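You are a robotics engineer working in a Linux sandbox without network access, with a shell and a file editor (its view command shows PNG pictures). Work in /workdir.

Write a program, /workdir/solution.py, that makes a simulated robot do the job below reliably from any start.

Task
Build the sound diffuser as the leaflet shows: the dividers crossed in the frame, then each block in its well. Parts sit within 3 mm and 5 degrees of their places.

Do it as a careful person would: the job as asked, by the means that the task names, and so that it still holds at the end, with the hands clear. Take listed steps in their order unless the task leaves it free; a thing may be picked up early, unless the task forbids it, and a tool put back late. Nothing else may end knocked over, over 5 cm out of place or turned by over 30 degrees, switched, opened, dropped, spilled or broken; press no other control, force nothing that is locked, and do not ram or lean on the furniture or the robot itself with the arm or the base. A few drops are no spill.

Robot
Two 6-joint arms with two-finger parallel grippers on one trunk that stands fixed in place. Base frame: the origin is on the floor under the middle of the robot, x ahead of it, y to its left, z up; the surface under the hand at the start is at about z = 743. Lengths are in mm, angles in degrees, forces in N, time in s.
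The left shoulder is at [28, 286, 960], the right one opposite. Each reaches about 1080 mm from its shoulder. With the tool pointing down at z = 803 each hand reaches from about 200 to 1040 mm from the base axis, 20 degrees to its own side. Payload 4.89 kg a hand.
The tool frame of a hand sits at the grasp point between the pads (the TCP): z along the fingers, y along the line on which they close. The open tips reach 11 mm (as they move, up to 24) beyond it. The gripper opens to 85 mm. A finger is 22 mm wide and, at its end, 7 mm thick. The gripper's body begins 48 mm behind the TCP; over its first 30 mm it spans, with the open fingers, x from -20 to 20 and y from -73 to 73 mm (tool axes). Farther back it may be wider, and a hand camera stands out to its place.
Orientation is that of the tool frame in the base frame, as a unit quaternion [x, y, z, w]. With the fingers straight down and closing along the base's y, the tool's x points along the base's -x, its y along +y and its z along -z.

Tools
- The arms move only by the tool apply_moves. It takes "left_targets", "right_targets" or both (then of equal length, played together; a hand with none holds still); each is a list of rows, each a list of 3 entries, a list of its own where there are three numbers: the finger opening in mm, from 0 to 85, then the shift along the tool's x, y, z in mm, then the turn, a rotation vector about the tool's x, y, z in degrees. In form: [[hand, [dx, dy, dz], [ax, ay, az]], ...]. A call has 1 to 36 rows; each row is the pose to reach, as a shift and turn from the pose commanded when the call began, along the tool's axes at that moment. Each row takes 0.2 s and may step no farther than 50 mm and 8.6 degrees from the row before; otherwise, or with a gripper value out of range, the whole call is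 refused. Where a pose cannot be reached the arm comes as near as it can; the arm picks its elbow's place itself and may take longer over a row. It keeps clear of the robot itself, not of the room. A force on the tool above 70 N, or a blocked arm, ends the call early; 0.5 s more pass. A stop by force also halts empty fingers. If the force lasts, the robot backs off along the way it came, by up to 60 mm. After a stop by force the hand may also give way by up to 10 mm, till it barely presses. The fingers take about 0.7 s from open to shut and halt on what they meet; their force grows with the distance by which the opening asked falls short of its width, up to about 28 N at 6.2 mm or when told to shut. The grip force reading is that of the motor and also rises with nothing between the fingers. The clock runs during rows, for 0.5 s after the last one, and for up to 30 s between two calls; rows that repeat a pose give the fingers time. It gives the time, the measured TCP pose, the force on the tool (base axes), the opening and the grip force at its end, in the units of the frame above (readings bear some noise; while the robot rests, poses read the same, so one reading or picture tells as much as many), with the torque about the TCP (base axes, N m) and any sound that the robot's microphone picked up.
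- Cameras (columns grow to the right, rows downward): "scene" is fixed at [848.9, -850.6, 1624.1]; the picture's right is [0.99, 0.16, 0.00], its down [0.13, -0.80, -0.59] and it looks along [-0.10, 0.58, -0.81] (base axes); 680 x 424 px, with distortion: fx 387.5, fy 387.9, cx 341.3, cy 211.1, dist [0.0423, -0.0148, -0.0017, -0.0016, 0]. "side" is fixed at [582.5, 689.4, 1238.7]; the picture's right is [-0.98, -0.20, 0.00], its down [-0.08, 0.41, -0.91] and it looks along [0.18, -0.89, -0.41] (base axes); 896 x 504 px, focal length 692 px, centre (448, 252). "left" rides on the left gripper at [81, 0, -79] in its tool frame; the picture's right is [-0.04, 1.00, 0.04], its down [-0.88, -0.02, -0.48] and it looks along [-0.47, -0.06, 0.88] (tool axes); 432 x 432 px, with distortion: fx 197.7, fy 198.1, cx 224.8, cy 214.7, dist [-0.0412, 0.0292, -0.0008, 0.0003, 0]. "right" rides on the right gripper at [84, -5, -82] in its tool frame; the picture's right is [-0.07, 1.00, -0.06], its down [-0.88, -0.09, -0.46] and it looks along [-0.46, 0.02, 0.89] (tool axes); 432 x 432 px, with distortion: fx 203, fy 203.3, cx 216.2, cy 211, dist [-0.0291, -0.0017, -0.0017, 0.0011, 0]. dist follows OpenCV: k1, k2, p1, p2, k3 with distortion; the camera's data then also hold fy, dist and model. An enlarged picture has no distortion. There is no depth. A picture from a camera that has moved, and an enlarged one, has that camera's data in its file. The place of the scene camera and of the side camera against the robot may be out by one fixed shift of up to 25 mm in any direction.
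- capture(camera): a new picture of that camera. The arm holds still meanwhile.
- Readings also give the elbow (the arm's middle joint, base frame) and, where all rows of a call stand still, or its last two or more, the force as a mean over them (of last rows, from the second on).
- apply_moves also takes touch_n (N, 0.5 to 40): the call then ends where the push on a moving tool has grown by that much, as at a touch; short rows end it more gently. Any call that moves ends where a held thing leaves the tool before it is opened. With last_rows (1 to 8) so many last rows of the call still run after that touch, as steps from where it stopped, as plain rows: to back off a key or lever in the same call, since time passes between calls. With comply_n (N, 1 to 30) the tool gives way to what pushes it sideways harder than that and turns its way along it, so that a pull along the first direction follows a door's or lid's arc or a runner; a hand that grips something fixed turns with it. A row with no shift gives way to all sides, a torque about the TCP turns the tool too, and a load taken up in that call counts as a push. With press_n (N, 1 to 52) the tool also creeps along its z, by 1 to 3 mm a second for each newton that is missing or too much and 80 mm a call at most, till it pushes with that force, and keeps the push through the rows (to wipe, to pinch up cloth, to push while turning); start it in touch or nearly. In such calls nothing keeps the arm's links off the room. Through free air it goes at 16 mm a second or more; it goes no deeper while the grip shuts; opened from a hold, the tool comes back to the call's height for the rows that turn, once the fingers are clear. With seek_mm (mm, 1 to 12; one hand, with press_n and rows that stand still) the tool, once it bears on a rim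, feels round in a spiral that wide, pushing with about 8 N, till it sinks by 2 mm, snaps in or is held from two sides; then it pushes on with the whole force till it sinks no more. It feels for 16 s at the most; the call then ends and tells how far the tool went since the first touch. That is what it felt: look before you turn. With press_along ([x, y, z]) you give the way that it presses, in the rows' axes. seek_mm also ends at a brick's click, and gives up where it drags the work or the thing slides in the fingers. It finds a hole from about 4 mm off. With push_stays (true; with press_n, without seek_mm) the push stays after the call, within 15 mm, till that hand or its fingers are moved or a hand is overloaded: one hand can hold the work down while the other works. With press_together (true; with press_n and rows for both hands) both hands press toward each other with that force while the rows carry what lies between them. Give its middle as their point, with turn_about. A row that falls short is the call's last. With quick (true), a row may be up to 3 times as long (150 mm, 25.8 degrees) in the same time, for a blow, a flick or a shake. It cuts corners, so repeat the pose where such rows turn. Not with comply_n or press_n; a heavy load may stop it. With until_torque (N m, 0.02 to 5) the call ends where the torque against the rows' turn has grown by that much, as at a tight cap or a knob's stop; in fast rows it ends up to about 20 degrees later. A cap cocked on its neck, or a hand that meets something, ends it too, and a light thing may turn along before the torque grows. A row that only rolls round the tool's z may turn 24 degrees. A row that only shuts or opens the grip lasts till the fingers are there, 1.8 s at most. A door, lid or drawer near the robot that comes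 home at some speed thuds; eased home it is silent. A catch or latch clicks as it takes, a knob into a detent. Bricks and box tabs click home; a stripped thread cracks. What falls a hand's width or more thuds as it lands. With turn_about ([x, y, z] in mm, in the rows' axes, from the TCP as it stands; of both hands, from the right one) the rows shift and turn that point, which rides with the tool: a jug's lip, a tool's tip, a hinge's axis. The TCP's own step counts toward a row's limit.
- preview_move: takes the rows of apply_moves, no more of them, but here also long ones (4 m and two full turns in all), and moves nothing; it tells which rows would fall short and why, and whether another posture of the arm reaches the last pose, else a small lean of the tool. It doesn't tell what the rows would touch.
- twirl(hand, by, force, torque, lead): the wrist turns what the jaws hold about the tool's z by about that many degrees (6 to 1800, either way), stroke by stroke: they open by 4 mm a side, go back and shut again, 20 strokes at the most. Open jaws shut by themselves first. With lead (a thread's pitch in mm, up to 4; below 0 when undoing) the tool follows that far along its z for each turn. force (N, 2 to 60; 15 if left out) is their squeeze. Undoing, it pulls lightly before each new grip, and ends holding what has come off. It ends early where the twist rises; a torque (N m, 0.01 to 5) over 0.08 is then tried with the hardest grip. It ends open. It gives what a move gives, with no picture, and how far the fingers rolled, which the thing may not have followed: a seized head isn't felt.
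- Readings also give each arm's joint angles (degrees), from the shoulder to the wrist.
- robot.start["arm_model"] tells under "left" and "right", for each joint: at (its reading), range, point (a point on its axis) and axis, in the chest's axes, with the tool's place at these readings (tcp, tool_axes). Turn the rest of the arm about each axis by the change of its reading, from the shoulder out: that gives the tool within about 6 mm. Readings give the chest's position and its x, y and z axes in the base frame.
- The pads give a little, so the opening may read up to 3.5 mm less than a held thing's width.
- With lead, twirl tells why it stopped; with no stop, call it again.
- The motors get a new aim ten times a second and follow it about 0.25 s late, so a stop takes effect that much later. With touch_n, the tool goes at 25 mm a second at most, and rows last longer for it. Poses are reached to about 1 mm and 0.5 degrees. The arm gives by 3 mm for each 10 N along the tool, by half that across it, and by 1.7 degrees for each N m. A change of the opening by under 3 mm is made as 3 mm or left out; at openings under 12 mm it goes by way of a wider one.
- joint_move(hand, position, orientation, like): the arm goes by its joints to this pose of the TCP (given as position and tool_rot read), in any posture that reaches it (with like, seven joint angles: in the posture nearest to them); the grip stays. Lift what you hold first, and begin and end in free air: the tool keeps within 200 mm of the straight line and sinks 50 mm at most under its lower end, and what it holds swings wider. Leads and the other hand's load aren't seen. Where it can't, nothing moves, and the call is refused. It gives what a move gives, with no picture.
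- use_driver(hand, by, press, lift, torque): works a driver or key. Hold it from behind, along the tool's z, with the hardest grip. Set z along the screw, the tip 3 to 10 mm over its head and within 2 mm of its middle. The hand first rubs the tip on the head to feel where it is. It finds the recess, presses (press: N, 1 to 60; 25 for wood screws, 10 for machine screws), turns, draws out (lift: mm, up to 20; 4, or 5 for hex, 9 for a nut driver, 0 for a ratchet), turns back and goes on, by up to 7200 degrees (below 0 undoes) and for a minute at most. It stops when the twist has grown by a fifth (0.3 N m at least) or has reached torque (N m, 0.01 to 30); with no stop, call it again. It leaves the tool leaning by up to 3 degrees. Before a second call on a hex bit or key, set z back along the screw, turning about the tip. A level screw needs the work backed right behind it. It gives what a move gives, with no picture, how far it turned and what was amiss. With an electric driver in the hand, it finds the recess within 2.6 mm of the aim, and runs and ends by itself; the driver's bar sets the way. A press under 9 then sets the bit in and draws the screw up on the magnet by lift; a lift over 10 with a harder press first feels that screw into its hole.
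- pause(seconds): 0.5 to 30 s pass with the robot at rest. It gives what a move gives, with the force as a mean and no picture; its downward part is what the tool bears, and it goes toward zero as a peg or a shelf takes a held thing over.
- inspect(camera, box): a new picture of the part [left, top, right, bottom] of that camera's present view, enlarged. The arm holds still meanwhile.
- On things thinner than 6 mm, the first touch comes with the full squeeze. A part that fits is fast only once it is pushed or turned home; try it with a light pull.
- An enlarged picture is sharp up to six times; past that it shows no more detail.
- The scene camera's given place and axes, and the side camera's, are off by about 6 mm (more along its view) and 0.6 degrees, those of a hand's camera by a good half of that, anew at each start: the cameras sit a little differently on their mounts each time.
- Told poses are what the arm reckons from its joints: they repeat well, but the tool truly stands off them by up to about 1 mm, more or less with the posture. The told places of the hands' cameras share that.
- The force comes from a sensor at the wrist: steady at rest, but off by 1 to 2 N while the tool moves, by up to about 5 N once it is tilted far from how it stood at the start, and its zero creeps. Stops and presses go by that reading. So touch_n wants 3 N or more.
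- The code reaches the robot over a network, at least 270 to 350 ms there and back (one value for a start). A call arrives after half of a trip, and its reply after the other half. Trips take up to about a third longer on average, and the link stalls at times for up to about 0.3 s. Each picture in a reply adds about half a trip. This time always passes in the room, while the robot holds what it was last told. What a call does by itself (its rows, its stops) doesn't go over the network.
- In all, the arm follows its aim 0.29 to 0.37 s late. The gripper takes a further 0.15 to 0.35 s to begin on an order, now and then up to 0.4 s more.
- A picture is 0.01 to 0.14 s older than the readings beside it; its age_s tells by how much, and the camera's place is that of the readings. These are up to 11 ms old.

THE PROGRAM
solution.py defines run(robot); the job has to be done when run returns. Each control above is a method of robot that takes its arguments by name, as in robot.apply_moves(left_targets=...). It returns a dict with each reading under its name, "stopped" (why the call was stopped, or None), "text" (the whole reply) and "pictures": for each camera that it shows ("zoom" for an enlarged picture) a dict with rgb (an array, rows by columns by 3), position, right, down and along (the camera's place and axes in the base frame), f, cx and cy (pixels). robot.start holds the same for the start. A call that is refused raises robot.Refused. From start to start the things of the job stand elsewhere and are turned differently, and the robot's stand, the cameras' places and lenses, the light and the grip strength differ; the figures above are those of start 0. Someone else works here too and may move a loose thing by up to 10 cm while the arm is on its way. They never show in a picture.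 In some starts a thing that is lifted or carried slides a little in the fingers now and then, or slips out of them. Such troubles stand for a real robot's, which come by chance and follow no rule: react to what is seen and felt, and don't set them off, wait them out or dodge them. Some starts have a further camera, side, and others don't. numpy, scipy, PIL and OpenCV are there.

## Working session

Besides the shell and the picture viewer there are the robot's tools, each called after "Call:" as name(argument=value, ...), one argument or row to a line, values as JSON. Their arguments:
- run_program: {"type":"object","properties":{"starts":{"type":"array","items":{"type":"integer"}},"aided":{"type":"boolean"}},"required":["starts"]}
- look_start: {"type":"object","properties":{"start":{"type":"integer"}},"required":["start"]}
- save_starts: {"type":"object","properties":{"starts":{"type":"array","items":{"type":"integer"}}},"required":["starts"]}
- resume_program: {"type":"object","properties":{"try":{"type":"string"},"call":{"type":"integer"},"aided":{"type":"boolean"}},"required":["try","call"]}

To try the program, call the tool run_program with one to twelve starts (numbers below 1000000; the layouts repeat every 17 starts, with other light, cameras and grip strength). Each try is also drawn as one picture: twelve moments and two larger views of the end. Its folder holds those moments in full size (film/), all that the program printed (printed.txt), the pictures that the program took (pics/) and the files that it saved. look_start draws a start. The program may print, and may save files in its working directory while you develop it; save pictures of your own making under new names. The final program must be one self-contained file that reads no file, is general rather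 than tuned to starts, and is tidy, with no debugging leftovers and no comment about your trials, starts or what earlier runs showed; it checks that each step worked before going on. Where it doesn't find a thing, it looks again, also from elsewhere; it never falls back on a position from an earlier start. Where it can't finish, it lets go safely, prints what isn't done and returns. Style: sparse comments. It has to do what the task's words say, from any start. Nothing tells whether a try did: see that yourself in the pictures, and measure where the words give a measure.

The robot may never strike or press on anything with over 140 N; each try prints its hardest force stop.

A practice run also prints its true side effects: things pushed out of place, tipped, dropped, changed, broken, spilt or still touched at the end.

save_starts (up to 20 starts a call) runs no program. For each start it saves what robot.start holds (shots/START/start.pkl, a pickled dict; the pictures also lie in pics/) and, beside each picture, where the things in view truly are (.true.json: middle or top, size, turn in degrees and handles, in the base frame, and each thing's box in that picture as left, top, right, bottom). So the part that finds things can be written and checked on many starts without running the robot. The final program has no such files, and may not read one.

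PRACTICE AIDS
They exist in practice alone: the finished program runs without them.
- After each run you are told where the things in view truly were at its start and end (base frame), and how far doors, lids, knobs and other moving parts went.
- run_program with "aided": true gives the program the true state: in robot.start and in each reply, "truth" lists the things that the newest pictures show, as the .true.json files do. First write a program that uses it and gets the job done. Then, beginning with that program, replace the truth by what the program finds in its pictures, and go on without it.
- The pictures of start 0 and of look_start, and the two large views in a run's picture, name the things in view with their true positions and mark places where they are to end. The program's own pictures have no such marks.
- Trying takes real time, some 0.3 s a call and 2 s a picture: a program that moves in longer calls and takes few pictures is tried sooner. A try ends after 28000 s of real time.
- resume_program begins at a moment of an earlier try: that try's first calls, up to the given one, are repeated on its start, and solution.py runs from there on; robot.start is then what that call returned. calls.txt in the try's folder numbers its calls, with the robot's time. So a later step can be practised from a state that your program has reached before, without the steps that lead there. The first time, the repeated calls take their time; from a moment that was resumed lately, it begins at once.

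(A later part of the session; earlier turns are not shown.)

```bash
        note("gather", kind, np.array([share for _, share in fits]))  #dbg
        for T, share in sorted(fits, key=lambda fit: -fit[1]):
            found = Part(kind, T, self.scale)
            if self.missing(kind) and clearance(found.boxes, self.screens()) > -2:
                if share > 0.6:
                    self.parts.append(found)
                else:
                    unsure.append(T[:3, 3])
        return unsure

    def missing(self, kind):
        return (3 if kind in DIVIDERS else 4) - sum(part.kind == kind for part in self.parts)

    def around(self, p, radius):
        middle = carry(inv(self.ground), p)[:2, None]
        return np.clip(middle + (-radius, radius), TABLE_TOP[:, :1], TABLE_TOP[:, 1:])

    def find_parts(self, views):
        unsure = {kind: self.gather(kind, views, TABLE_TOP) for kind in (*BLOCKS[::-1], *DIVIDERS)}
        elsewhere = [carry(self.ground, np.array([x, y, 30])) for x, y in product((-230, 0, 230), (-430, -200, 0, 270))]
        for kind, spots in unsure.items():
            for p in spots[:3] + elsewhere:
                if self.missing(kind):
                    self.gather(kind, self.circle(p, 130), self.around(p, 190))
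            if self.missing(kind):
                raise Trouble(f"not all of the {kind} parts were found")
        self.surveyed = True
        middles = carry(inv(self.ground), np.array([p.T[:3, 3] for p in self.parts if p.kind in DIVIDERS]))
        xs, ys = (middles[:, 0].min() - 15, middles[:, 0].max() + 15), np.median(middles[:, 1]) + np.array([-75, 75])
        self.rack = put(self.ground, slab(xs, ys, (0, RACK_BASE * self.scale)))

    def survey(self):
        self.find_frame()
        views, fronts = self.calibrate()
        self.read_leaflet(views, fronts)
        self.find_parts(views)


'''
s=s.replace("self.parts, self.plan = [], None","self.parts, self.plan, self.surveyed = [], None, False").replace("if not self.parts:","if not self.surveyed:").replace("fronts + views[:0] if","fronts if")
open('src/50_cell.py','w').write(s)

s=open('src/40_find.py').read()
s=s.replace('def read_plan(plane, views, others, xs, ys):','def read_plan(plane, views, middle, reach, step):')
s=s.replace('''    step = xs[1] - xs[0]
    masks = [view.blind | view.cover(others) for view in views]
''','''    xs, ys = middle[0] + span(reach[0], step), middle[1] + span(reach[1], step)
    masks = [view.blind for view in views]
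''')
s=s.replace('''    @property
    def upright(self):''','''    @property
    def resting(self):
        return self.holder is None and self.T is not None

    @property
    def upright(self):''')
open('src/40_find.py','w').write(s)
s=open('src/30_see.py').read()
s=s.replace(", [twist(x[5:11]), twist(x[11:17])], x[17:]",", [twist(x[5:11]), twist(x[11:17])]")
open('src/30_see.py','w').write(s)
s=open('src/10_geo.py').read()
s=s.replace("TABLE_GUESS = 743.0\n","TABLE_GUESS = 743.0\nTABLE_TOP = np.array([[-400.0, 420.0], [-620.0, 620.0]])\n")
open('src/10_geo.py','w').write(s)
E
cat > src/60_plan.py <<'E'
# ---------------------------------------------------------------- grasps

class Grasp:
    """The tool's pose on a part. A divider beyond reach is taken with a lean, which tips it as the fingers shut."""

    def __init__(self, cost, on_part, width, opening, lean=0.0):
        self.cost, self.on_part, self.width, self.opening, self.lean = cost, on_part, width, opening, lean
        self.hold = inv(on_part)

    def tool(self, part):
        return part.T @ turn(X, self.lean) @ self.on_part


def pinch(x, z, tilt, width):
    """A tool pose that closes along y with the middle of the finger tips at (x, 0, z); the camera is toward -x."""
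    return pose((x, 0, z)) @ turn(Y, -tilt) @ DOWN @ pose(-Z * tip_reach(width))


def likes(kind):
    """The turns that leave a part looking the same."""
    if kind in DIVIDERS:
        return [np.eye(4), turn(Z, 180)]
    return [turn(X, flip) @ turn(Z, spin) for flip in (0, 180) for spin in (0, 90, 180, 270)]


def divider_grasps(part, leans=(0,)):
    scale = part.half[2] / 15
    for like, x, tilt, lean in product(likes(part.kind), (-0.5, -1.5, 0.5), range(-40, 41, 10), leans):
        sine, tipped = np.sin(np.radians(tilt)), abs(np.sin(np.radians(lean)))
        depth = 15 * scale - 10 * abs(sine) - 8 * tipped
        if depth > 6.5:
            cost = 0.8 * abs(tilt) + 5 * abs(lean) + 15 * (x != -0.5)
            on_part = like @ pinch(x * PITCH * scale + 6 * sine, part.half[2] - depth, tilt, 5)
            yield Grasp(cost, on_part, 2 * part.half[1], 15 + 28 * tipped, lean)


def block_grasps(part):
    width = 2 * part.half[1]
    tilts = (0, 5, 10, 15, 20, 25, 30, 37, 44, 51, 58, 65)
    for like, tilt, sign, low in product(likes(part.kind)[:4], tilts, (1, -1), (32, 23, 20, 17.5, 15.5)):
        if tilt or sign > 0:
            sine = np.sin(np.radians(sign * tilt))
            depth = low - 11 * abs(sine)
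            cost = tilt + 0.7 * (32 - low) + 3 * (sign < 0)
            on_part = like @ pinch(0.6 * depth * sine, part.half[2] - depth, sign * tilt, width)
            yield Grasp(cost, on_part, width, width + 14)


def grasps(part):
    if part.kind in BLOCKS:
        found = block_grasps(part)
    else:
        found = divider_grasps(part, [0] + [s * a for a in range(3, 37, 3) for s in (-1, 1)])
    return sorted(found, key=lambda grasp: grasp.cost)


class Planner(Cell):
    """Chooses arms, grasps and places."""

    def seats(self, kind):
        """The places of the parts of one kind."""
        s = self.scale
        z = (SIZES[kind][2] / 2 - WALL) * s
        if kind == "lower":
            return [self.frame @ pose((k * PITCH * s, 0, z)) @ turn(Z, 90) for k in (1, 0, -1)]
        if kind == "upper":
            return [self.frame @ pose((0, k * PITCH * s, z)) for k in (0, -1, 1)]
        return [self.frame @ pose(((i - 1.5) * PITCH * s, (j - 1.5) * PITCH * s, z))
                for (i, j), wanted in sorted(self.plan.items(), reverse=True) if wanted == kind]

    def open_seats(self, kind):
        taken = [part.seat for part in self.parts if part.seat is not None]
        return [T for T in self.seats(kind) if not any(np.allclose(T, other) for other in taken)]

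    def strain(self, arm, T):
        """A cost for postures near the arm's limits or far from the present one."""
        q, now = arm.joints(T, 0.01), arm.joints(arm.T, 0.001)
        roll = np.degrees(abs(q[5]))
        swing = 0 if now is None else np.degrees(abs(q[5] - now[5]))
        return 0.6 * max(0, 24 - np.degrees(q[2])) + 0.02 * (roll + swing) + 0.15 * max(0, roll - 130)

    @staticmethod
    def backed(T, grasp, part):
        """The tool drawn back along itself until the fingers are well off the part."""
        behind = carry(grasp.hold, CORNERS * part.half)
        reach = tip_reach(grasp.opening) - (behind[:, 2].min() if part.kind in BLOCKS else 5)
        return T @ pose(-Z * (min(reach, 45) + 22))

    def can_pick(self, arm, part, grasp, obstacles, margin=1.0):
        T = grasp.tool(part)
        if arm.joints(T, margin) is None or arm.joints(pose(20 * Z) @ T, 0.6 * margin) is None:
            return False
        before = self.backed(T, grasp, part)
        if self.room(arm, T, obstacles, grasp.opening, 0.1) < 2 + margin:
            return False
        return all(self.room(arm, between(T, before, u), obstacles, grasp.opening, 0.5) > 2 + margin + 4 * u
                   for u in (0.33, 0.67, 1))

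    def rise(self, part, place):
        """How far above a place a part is clear of all that stands in the frame."""
        tops = [p.T[2, 3] + p.half[2] for p in self.parts if p.seat is not None and norm(p.T[:2, 3] - place[:2, 3]) < 90]
        return max(tops + [self.frame[2, 3]]) - (place[2, 3] - part.half[2]) + 14

    def seating(self, arm, part, hold, seats, obstacles, margin=1.0):
        """The best way (cost, seat, pose of the part) to seat a part that is held so, or None."""
        on_part, width = inv(hold), 2 * abs(hold[1, :3]) @ part.half
        if abs(hold[1, 2]) > 0.3 or abs(hold[2, 2]) < np.cos(np.radians(40 - 8 * margin)):
            return None
        if part.kind in DIVIDERS:
            ends = carry(hold, np.array([[1, 0, 1], [-1, 0, 1]]) * part.half)
            end = ends[ends[:, 0].argmax()]
            q = carry(inv(arm.camera), end)
            if hold[2, 2] > 0 or abs(q[1]) > (1.0 - 0.06 * margin) * q[2] or norm(end) < 55:
                return None
        options = []
        for rank, seat in enumerate(seats):
            up = pose(Z * self.rise(part, seat))
            for like in likes(part.kind):
                T = seat @ like @ on_part
                if T[2, 2] < 0 and all(arm.joints(each, 1.5 + 2 * margin) is not None for each in (T, up @ T)):
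                    options.append((self.strain(arm, T) + 3 * rank, seat, seat @ like, T, up @ T))
        for cost, seat, place, T, high in sorted(options, key=lambda option: option[0]):
            if all(self.room(arm, between(T, high, u), obstacles, width + 9) > 0.5 + 1.5 * margin + 2 * u
                   for u in (0, 0.5, 1)):
                return cost, seat, place
        return None

    def meeting(self, giver, part, hold, seats):
        """Where and how (pose of the part, grasp) the other hand can take a divider over, or None."""
        taker = self.other(giver)
        still = self.obstacles(taker, [giver, part])
        width = 2 * abs(hold[1, :3]) @ part.half
        giving = giver.hand_boxes(inv(hold), width + 20)
        for grasp in sorted(divider_grasps(part), key=lambda each: each.cost):
            poses = (grasp.on_part, grasp.on_part @ pose(-45 * Z), inv(hold) @ pose(45 * Z) @ hold @ grasp.on_part)
            if min(clearance(taker.hand_boxes(T, 30), giving) for T in poses) < 12:
                continue
            if seats and self.seating(taker, part, grasp.hold, seats, still, 1.3) is None:
                continue
            options = []
            for x, height, yaw, roll, pitch in product((560, 660), (200, 280), range(0, 360, 30), (0, -45, 45), (0, -20, 20)):
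                T = pose((x, 0, self.table + height)) @ turn(Z, yaw) @ turn(Y, pitch) @ turn(X, roll)
                a, b = giver.joints(T @ inv(hold), 20), taker.joints(T @ grasp.on_part, 20)
                if a is not None and b is not None:
                    options.append((sum(abs(q[3:]) ** 2 @ (1, 1.5, 0.15) for q in (a, b)) + height / 500, T))
            for _, T in sorted(options, key=lambda option: option[0])[:60]:
                first = giver.boxes(T @ inv(hold), width + 20)
                if clearance(join([first, put(T, part.block)]), still) > 25 and all(
                        self.room(taker, T @ each, still, 30) > 25 and self.room(taker, T @ each, first, 30) > 11
                        and clearance(taker.link_boxes(taker.joints(T @ each)), first) > 25 for each in poses):
                    return T, grasp
        return None

    def spare_place(self, arm, part, hold, avoid=join([])):
        """A free place on the table where the held block can be stood for a new grip, or None."""
        builder = self.nearest_arms(self.frame[:, 3])[0]
        obstacles = self.obstacles(arm, [self.other(arm), part])
        width, on_part, spots = 2 * abs(hold[1, :3]) @ part.half, inv(hold), []
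        for x, y in product(range(-330, 200, 30), range(-540, 541, 30)):
            p = carry(self.ground, np.array([x, y, part.half[2]]))
            free = clearance(box(p, part.half), join([obstacles[1:], avoid]), 70)
            if free > 25 and max(abs(x), abs(y)) > 150 and min(norm((p - a.base)[:2]) for a in self.arms) > 420:
                far = sum(max(0, norm((p - a.base)[:2]) - 850) for a in (arm, builder))
                spots.append((norm(p - part.T[:3, 3]) + norm(p - self.frame[:3, 3]) - 8 * free + 5 * far, p))
        for _, p in sorted(spots, key=lambda spot: spot[0])[:60]:
            places = [pose(p) @ turn(Z, yaw) @ turn(X, flip) for yaw in range(0, 360, 20) for flip in (0, 180)]
            places = [T for T in places if (T @ on_part)[2, 2] < -0.3 and arm.joints(T @ on_part, 8) is not None]
            for T in sorted(places, key=lambda T: abs(arm.joints(T @ on_part)[3:]) @ (0.3, 1, 0.15))[:6]:
                if all(self.room(arm, each, obstacles, width + 14) > 8
                       for each in (T @ on_part, pose(30 * Z) @ T @ on_part, T @ on_part @ pose(-60 * Z))):
                    return T
        return None

    def choose(self, parts, seats, ignore=()):
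        """The best (part, arm, grasp) for one of the seats, directly or by way of a new grip, or None."""
        best, best_cost = None, np.inf
        for part in parts:
            options = grasps(part)
            for arm in self.arms:
                obstacles = self.obstacles(arm, [self.other(arm), part, *ignore])
                base = 0.01 * norm(arm.T[:3, 3] - part.T[:3, 3]) + 12 * part.failures
                detours = []
                for grasp in options:
                    if base + grasp.cost >= best_cost:
                        break
                    if not self.can_pick(arm, part, grasp, obstacles):
                        continue
                    cost = base + grasp.cost + self.strain(arm, grasp.tool(part))
                    way = self.seating(arm, part, grasp.hold, seats, obstacles) if cost < best_cost else None
                    if way is not None and cost + way[0] < best_cost:
                        best, best_cost = (part, arm, grasp), cost + way[0]
                    detours.append((cost + 70, grasp))
                    if cost > detours[0][0]:
                        break
                for cost, grasp in sorted(detours, key=lambda detour: detour[0])[:30]:
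                    if cost < best_cost and self.can_regrip(arm, part, grasp, seats, ignore):
                        best, best_cost = (part, arm, grasp), cost
        return best

    def can_regrip(self, arm, part, grasp, seats, ignore):
        if part.kind in DIVIDERS:
            return self.meeting(arm, part, grasp.hold, seats) is not None
        return self.spare_place(arm, part, grasp.hold) is not None


E
sed -i 's/self.holder, self.seat = None, None/self.holder, self.seat, self.failures = None, None, 0/' src/40_find.py
cat > src/70_job.py <<'E'
# ---------------------------------------------------------------- the job

class Job(Planner):
    def relocate(self, part):
        """Looks for a part that is no longer where it was."""
        p, part.T = part.T[:3, 3].copy(), None
        p[2] = self.table + 30
        views = self.circle(p, 150)
        fits = []
        for foot in (0, RACK_BASE * self.scale) if part.kind in DIVIDERS else (0,):
            rest = pose(Z * (part.half[2] + foot))
            fits += [self.sight(part, T, views) for T in seek(part, self.ground, rest, views, self.screens(), self.around(p, 230), 3)]
        note("relocate", np.array([f[1] for f in fits]))  #dbg
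        T, share = max(fits, key=lambda fit: fit[1], default=(None, 0))
        if share < 0.55:
            raise SystemError("lost")
        part.T = T

    def pick(self, arm, part, grasp):
        """Takes the part up. False if it turned out to stand elsewhere."""
        self.travel(arm, self.backed(grasp.tool(part), grasp, part), max(grasp.opening, 40))
        view = arm.look(corners(part.boxes), 25)
        T, share = settle(part, part.T, [view], self.screens(part), 4.5)
        note("pick", part.kind, arm.name, part.T[:3, 3], "share %.2f" % share, "moved", untwist(inv(part.T) @ T), "lean", grasp.lean, "cost", grasp.cost)  #dbg
        if share < 0.5:
            self.relocate(part)
            return False
        part.T = T
        if not self.can_pick(arm, part, grasp, self.obstacles(arm, [part]), 0.3):
            return False
        goal = grasp.tool(part)
        before = self.backed(goal, grasp, part)
        arm.play([between(arm.T, before, 0.5), before, before, before @ pose(10 * Z)], grasp.opening)
        stopped = arm.follow([goal], 8, settle=1, touch_n=8)
        note(" down", stopped, untwist(inv(goal) @ arm.T), arm.reading("wrist_force"), arm.reading("joint angles"))  #dbg
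        if stopped and norm(arm.T[:3, 3] - goal[:3, 3]) > 3:
            arm.follow([before], 15)
            raise Trouble("the fingers met something on the way to a part")
        arm.grip(0)
        arm.rest()
        note(" shut", arm.gap, arm.reading("gripper_force"), arm.reading("mean force"), arm.reading("moment"), untwist(inv(goal) @ arm.T))  #dbg
        if not max(grasp.width - 4.5, 0.8) < arm.gap < grasp.width + 3 + 0.3 * abs(grasp.lean):
            arm.grip(grasp.opening)
            arm.follow([before], 15)
            raise Trouble("the fingers did not close on the part")
        arm.part, arm.hold, part.holder = part, grasp.hold, arm
        stopped = arm.follow([pose(20 * Z) @ goal, self.raised(arm, goal, goal[2, 3] + 42)], 5 if grasp.lean else 14)
        note(" lifted", stopped, arm.gap, arm.reading("wrist_force"), arm.reading("moment"))  #dbg
        self.check_grip(arm)
        return True

    def check_grip(self, arm):
        width = 2 * arm.part.half[abs(arm.hold[1, :3]).argmax()]
        arm.part.T = arm.T @ arm.hold
        if arm.gap < max(width - 6, 0.8):
            raise Trouble(f"a {arm.part.kind} part slipped from the fingers")

    def see_hold(self, arm, wide):
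        """Measures how the part sits in the fingers."""
        part = arm.part
        self.check_grip(arm)
        points = carry(arm.hold, part.shape.points)
        if part.kind in DIVIDERS and abs(arm.hold[1, 1]) > 0.7:
            points = points[points[:, 0] > 0]
        view = arm.look(carry(arm.T, points), 25 if wide else 12)
        others = self.screens(part)
        held = abs(arm.hold[1, :3]) > 0.7
        freedom = np.r_[np.where(held, 0.3, 5), np.where(held, 5, 0.15)]
        pads = pose(15 * Z)
        T, share = fit_edges(part.shape, arm.T @ arm.hold, [view], others, freedom, (1.5, 0.8, 0.5, 0.3))
        if wide or share < 0.6:
            poses = variants(arm.T @ pads, (span(6, 1.5), (0,), span(9, 1.5)), ((0,), span(12, 1.5), (0,))) @ inv(pads) @ arm.hold
            for k in np.argsort(-edge_scores(part.shape, poses, [view], others, 0.5))[:3]:
                other, more = fit_edges(part.shape, poses[k], [view], others, freedom, (1.5, 0.8, 0.5, 0.3))
                if more > share + 0.04:
                    T, share = other, more
        note(" hold %.2f" % share, untwist(inv(pads) @ inv(arm.T) @ T @ inv(arm.hold) @ pads), "gap", arm.gap)  #dbg
        if share > 0.35:
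            arm.hold = inv(arm.T) @ T
        part.T = arm.T @ arm.hold
        return share

    def see_frame(self, arm):
        """The small shift that lays the known frame on the one that the hand's camera sees now."""
        view = arm.look(carry(self.frame, CORNERS * (OUTER, OUTER, 0) * self.scale))
        others = join(put(p.T, p.block, 1.5) for p in self.parts if p.T is not None)
        T, share = fit_edges(frame_shape(self.scale), self.frame, [view], others, (1, 1, 0.7, 0.05, 0.05, 0.2),
                             (2, 1.2, 0.7, 0.4))
        note(" frame %.2f" % share, untwist(inv(self.frame) @ T))  #dbg
        return T @ inv(self.frame) if share > 0.5 else np.eye(4)

    def insert(self, arm, seat, place):
        part, depth = arm.part, WALL * self.scale
        self.travel(arm, pose(Z * self.rise(part, seat)) @ place @ inv(arm.hold))
        self.see_hold(arm, True)
        shift = self.see_frame(arm)
        hover = pose(Z * (depth + 2.5)) @ place
        path = [shift @ pose(Z * self.rise(part, seat)) @ place @ inv(arm.hold), shift @ hover @ inv(arm.hold)]
        stopped = arm.follow(path, 14, settle=1)
        for k in range(5):
            self.see_hold(arm, False)
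            if k == 0:
                shift = self.see_frame(arm)
            miss = abs(carry(part.T, CORNERS * part.half) - carry(shift @ hover, CORNERS * part.half)).max(0)
            note(" miss", miss, untwist(inv(shift @ hover) @ part.T))  #dbg
            if norm(miss[:2]) < 0.2 and miss[2] < 0.8:
                break
            arm.play([shift @ hover @ inv(arm.hold)] * 2)
        arm.rest()
        force, moment, top = arm.reading("mean force"), arm.reading("moment"), arm.T[2, 3]
        arm.shift(-5.5 * Z, 2, settle=2)
        note(" probe", arm.reading("mean force") - force, arm.reading("moment") - moment, top - arm.T[2, 3])  #dbg
        self.see_hold(arm, False)
        note(" miss", untwist(inv(shift @ hover) @ part.T))  #dbg
        stopped = arm.shift(-(depth - 3 + 0.8) * Z, 3, settle=2, touch_n=6)
        note(" sunk", stopped, arm.reading("wrist_force") - force, arm.reading("moment") - moment, "left %.1f" % (depth + 2.5 - top + arm.T[2, 3]))  #dbg
        self.release(arm)
        part.T, part.seat = place, seat
        arm.shift(Z * 40)
        view = arm.look(corners(part.boxes), 20)
        T, share = fit_edges(part.shape, shift @ place, [view], self.screens(part), (2, 2, 2, 1, 1, 1))
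        note(" placed %.2f" % share, untwist(inv(shift @ place) @ T))  #dbg

    def release(self, arm, extra=9):
        part = arm.part
        arm.grip(max(2 * abs(arm.hold[1, :3]) @ part.half + extra, 14))
        part.T, part.holder, arm.part = arm.T @ arm.hold, None, None

    def hand_over(self, giver, place, grasp):
        taker, part = self.other(giver), giver.part
        self.travel(giver, place @ inv(giver.hold))
        self.see_hold(giver, True)
        self.travel(taker, part.T @ grasp.on_part @ pose(-45 * Z), 30, alone=False)
        view = taker.look(corners(part.boxes), 20)
        others = giver.hand_boxes(giver.T, giver.gap)
        T, share = fit_edges(part.shape, part.T, [view], others, (2, 2, 0.5, 0.2, 0.5, 0.5), (3, 2, 1, 0.5))
        note(" taker sees %.2f" % share, untwist(inv(part.T) @ T))  #dbg
        stopped = taker.follow([T @ grasp.on_part], 12, settle=1)
        taker.grip(0)
        note(" taken", stopped, taker.gap, taker.reading("wrist_force"), untwist(inv(T @ grasp.on_part) @ taker.T))  #dbg
        self.release(giver, 20)
        taker.part, taker.hold, part.holder = part, grasp.hold, taker
        giver.shift(-45 * giver.T[:3, 2])

    def set_down(self, arm, place):
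        self.travel(arm, pose(25 * Z) @ place @ inv(arm.hold))
        self.see_hold(arm, True)
        goal = place @ inv(arm.hold)
        arm.follow([pose(20 * Z) @ goal, pose(5 * Z) @ goal], 14)
        stopped = arm.follow([pose(-1.0 * Z) @ goal], 2, settle=1, touch_n=4)
        note(" set down", stopped, arm.reading("wrist_force"), untwist(inv(goal) @ arm.T))  #dbg
        self.release(arm, 14)
        arm.shift(-60 * arm.T[:3, 2])

    def deliver(self, arm, seats):
        part = arm.part
        for _ in range(3):
            self.see_hold(arm, True)
            way = self.seating(arm, part, arm.hold, seats, self.obstacles(arm, [self.other(arm)]), 0.0)
            if way is not None:
                return self.insert(arm, *way[1:])
            if part.kind in BLOCKS:
                place = self.spare_place(arm, part, arm.hold)
                self.set_down(arm, place)
                part.T = place if place[2, 2] > 0 else place @ turn(X, 180)
                return None
            self.hand_over(arm, *self.meeting(arm, part, arm.hold, seats))
            arm = self.other(arm)

    def build(self):
        self.survey()
        for kind in (*DIVIDERS, *BLOCKS):
            for _ in range(12):
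                seats = self.open_seats(kind)
                if not seats:
                    break
                part, arm, grasp = self.choose([p for p in self.parts if p.kind == kind and p.seat is None], seats)
                if self.pick(arm, part, grasp):
                    self.deliver(arm, seats)
        for arm in self.arms:
            self.park(arm)


def run(robot):
    job = Job(robot)
    JOB.append(job)  #dbg
    job.build()
E
cat > dev/wrap.py <<'E'


import pickle as _pk, time as _tm, traceback as _tb
np.set_printoptions(precision=2, suppress=True, linewidth=200)
JOB, LOG, NOTES, STATE, CALLS = [], [], [], {}, [0]
def note(*a):
    NOTES.append("%6.1f c%d p%d " % (STATE.get("t", 0), CALLS[0], len(LOG) - 1) + " ".join(str(round(x, 2)) if isinstance(x, float) else str(x) for x in a))
def snap(c):
    return dict(frame=c.frame, scale=c.scale, leaflet=c.leaflet, rack=c.rack, plan=c.plan, surveyed=c.surveyed,
                parts=[(p.kind, p.T, p.seat, p.holder and p.holder.name) for p in c.parts],
                arms=[dict(mount=a.mount, mount_error=a.mount_error, neutral=a.neutral, hold=a.hold, opening=a.opening) for a in c.arms])
class Wrap:
    def __init__(s, r):
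        s.r, s.start, s.Refused = r, r.start, r.Refused
        s.keep(r.start)
    def keep(s, r):
        STATE.update({k: v for k, v in r.items() if k not in ("pictures", "arm_model", "scene", "left", "right", "side", "zoom")})
        extra = {k: v for k, v in r.items() if not k.startswith(("left", "right", "chest")) and k not in ("pictures", "arm_model", "scene", "side", "zoom", "text", "t", "truth") and v is not None}
        extra.update({k: v for k, v in r.items() if k.startswith(("left ", "right ")) and "joints allow" not in k})
        if extra: note("  !!", extra)
        return r
    def __getattr__(s, n):
        def call(**k):
            CALLS[0] += 1
            return s.keep(getattr(s.r, n)(**k))
        return call
    def inspect(s, camera, box):
        CALLS[0] += 1
        r = s.r.inspect(camera=camera, box=box); p = dict(r["pictures"]["zoom"])
        p["enc"] = cv2.imencode(".jpg", p.pop("rgb"), [cv2.IMWRITE_JPEG_QUALITY, 97, cv2.IMWRITE_JPEG_SAMPLING_FACTOR, cv2.IMWRITE_JPEG_SAMPLING_FACTOR_444])[1]
        p.update(cam=camera, tag="%.0f" % STATE["t"], call=CALLS[0], state=dict(STATE), truth=r.get("truth"), job=snap(JOB[0])); LOG.append(p)
        return r
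_run = run
def run(robot):
    try:
        _run(Wrap(robot))
    except Exception:
        note(_tb.format_exc()); print(_tb.format_exc()[-350:])
    finally:
        open("notes.txt", "w").write("\n".join(NOTES) + "\n")
        _pk.dump(LOG, open("log.pkl", "wb"))
        st = {k: v for k, v in robot.start.items() if k not in ("scene", "left", "right", "side")}
        st["pictures"] = {k: v for k, v in st["pictures"].items() if k in ("left", "right")}
        _pk.dump(dict(snap(JOB[0]), start=st), open("cell.pkl", "wb"))
        print("cpu %.0f" % _tm.process_time(), "seated", sum(p.seat is not None for p in JOB[0].parts))
E
cat > build.sh <<'E'
#!/bin/bash
# build.sh dev | final
cd /workdir
if [ "$1" = final ]; then cat src/*.py | grep -v '#dbg$' > solution.py; else cat src/*.py dev/wrap.py $2 > solution.py; fi
python3 -m py_compile solution.py && wc -l solution.py
E
chmod +x build.sh; ./build.sh dev
cat > dev/off.py <<'E'
import pickle,glob,sys,time
sys.path.insert(0,'/workdir')
_src=''.join(open(f).read() for f in sorted(glob.glob('/workdir/src/*.py')));open('/workdir/v/all.py','w').write(_src)
exec(compile(_src,'/workdir/v/all.py','exec'))
np.set_printoptions(precision=2,suppress=True,linewidth=170)
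from tr import truth
note=print
class Run:
    """Offline replay of a logged run: .view(i), .job(i)."""
    def __init__(s,name):
        s.d=sorted(glob.glob(f'/workdir/runs/{name}'))[-1];s.C=pickle.load(open(s.d+'/cell.pkl','rb'));s.L=pickle.load(open(s.d+'/log.pkl','rb'))
    def job(s,i=None):
        class R: start=s.C['start']
        c=Job(R);J=s.C if i is None else s.L[i]['job']
        for k in('frame','scale','leaflet','rack','plan','surveyed'): setattr(c,k,J[k])
        for a,d in zip(c.arms,J['arms']): a.__dict__.update(d);a.read(s.L[-1 if i is None else i]['state'])
        for k,T,seat,h in J['parts']:
            p=Part(k,T,c.scale);p.seat=seat;c.parts.append(p)
            if h: p.holder=c.arms[h=='right'];p.holder.part=p
        if i is not None: a=c.arms[s.L[i]['cam']=='right'];a.T=camera_pose(s.L[i])@inv(a.mount)
        return c
    def view(s,i):
        p=dict(s.L[i]);a=s.C['arms'][p['cam']=='right'];p['rgb']=cv2.imdecode(p['enc'],1)
        return View(p,a['mount_error'],put(camera_pose(p)@inv(a['mount']),gripper_boxes(int(np.clip(p['state'][p['cam']+'_finger_gap']+1,0,85)))),a['neutral'])
def over(v,items=(),sc=1.,label='',gamma=1.):
    im=cv2.resize(np.uint8(255*(v.rgb[...,::-1]/255)**gamma),None,fx=sc,fy=sc,interpolation=cv2.INTER_CUBIC if sc>1 else cv2.INTER_AREA)
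    for (sh,T,oth),col in zip(items,[(0,0,255),(0,255,0),(255,0,255)]*9):
        for u,w in (v.project(carry(T,sh.points[v.visible(sh,T,oth)]))+.5)*sc-.5: cv2.circle(im,(int(u*8),int(w*8)),7,col,-1,16,3)
    cv2.putText(im,str(label),(4,14),0,0.5,(0,255,255),1);return im
def tile(ims,nc,out='/workdir/v/a.png'):
    ims=list(ims)
    while len(ims)%nc: ims.append(ims[0]*0)
    cv2.imwrite(out,np.vstack([np.hstack(ims[i:i+nc]) for i in range(0,len(ims),nc)]))
E
cat > dev/t_plan.py <<'E'
exec(open('/workdir/dev/off.py').read())
for d in sorted(glob.glob('runs/007*')):
    C=pickle.load(open(d+'/cell.pkl','rb'));s=int(d.split('start')[-1])
    if len(sys.argv)>1 and str(s) not in sys.argv: continue
    class R: start=C['start']
    c=Job(R);c.frame,c.scale,c.surveyed=C['frame'],C['scale'],True
    c.plan={w:{'t':'tall','s':'short','m':'medium','.':None}[k] for w,k in zip(product(range(4),repeat=2),'tsm..mtsst.mm.st')}
    c.leaflet=put(c.ground@pose((190 if s!=5 else 133,0,0))@turn(Y,-60),slab((0,320),(-110,250),(-6,0)))
    c.parts=[Part(t['name'].split()[0],pose(t['centre'])@turn(Z,t['yaw']),c.scale) for t in truth(s)]
    out=[];t0=time.time()
    for kind in SIZES:
        for _ in range(9):
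            ps=[p for p in c.parts if p.kind==kind and p.seat is None];seats=c.open_seats(kind)
            if not ps:break
            r=c.choose(ps,seats)
            if r is None: out.append(f'FAIL {kind} {ps[0].T[:2,3]}');ps[0].seat=ps[0].T=seats[0];continue
            p,a,g=r;tl=lambda g:round(np.degrees(np.arcsin(g.hold[0,2])))
            o=f'{kind[0]}{a.name[0].upper()}{tl(g)}'+(f'/{g.lean}' if g.lean else '')
            w=c.seating(a,p,g.hold,seats,c.obstacles(a,[c.other(a),p]),0)
            if w is None and kind in BLOCKS: p.T=c.spare_place(a,p,g.hold);out.append(o+'v');continue
            if w is None:
                T,g=c.meeting(a,p,g.hold,seats);a=c.other(a);w=c.seating(a,p,g.hold,seats,c.obstacles(a,[c.other(a),p]),0);o+=f'>{tl(g)}'
            p.seat,p.T=w[1:];out.append(o)
    print(s,*out,'%.0fs'%(time.time()-t0))
E
python3 dev/t_plan.py
```

```text
1480 solution.py
13 lL0 lL0 lL0 uL0 uL0 uL0 sL0 sR0 sL-10 sR-44v sL0 mL0 mL0 mR-15 mL-20 tL0 tL0 4s
14 lL0 lL0 lL0 uL0 uL0/21 uL0 sL0 sR0 sR0 sR0 mL0 mR0 mL-20 mR-25 tR-5 tR0 6s
16 lL0 lL0 lL-10/9 uL0 uL0/24 uL0 sR0 sL0 sR0 sR-10 mR0 mL0 mL0 mR0 tR0 tR-5 8s
17 lR-10 lR-20 lR-30/15>-20 uR-10 uR-30/3 uR-30/-15 sR0 sR0 sR0 sR-5 mR0 mR0 mR0 mR0 tR0 tR0 6s
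3 lR0 lR-10 lR-20 uR0 uR0/24 uL0 sR0 sR0 sR0 sR0 mR0 mR0 mR0 mR0 tR0 tR0 7s
5 lL0 lL0 lL0 uL0 uL0 uL0 sL-5 sR0 sL-10 sR-20 mL0 mL0 mR-5 mR-5 tL0 tL-44v tL0 4s
8 lL0 lL0 lL0/21 uL0 uL0/21 uL0 sL0 sL0 sR0 sR-20 mL0 mR0 mR0 mL-10 tL-5 tL-25 8s
9 lR-10 lL-20/-24 lR0 uR0 uR0 uR0 sR0 sR0 sR0 sR0 mR0 mR0 mR0 mR-25 tR0 tR0 7s
```

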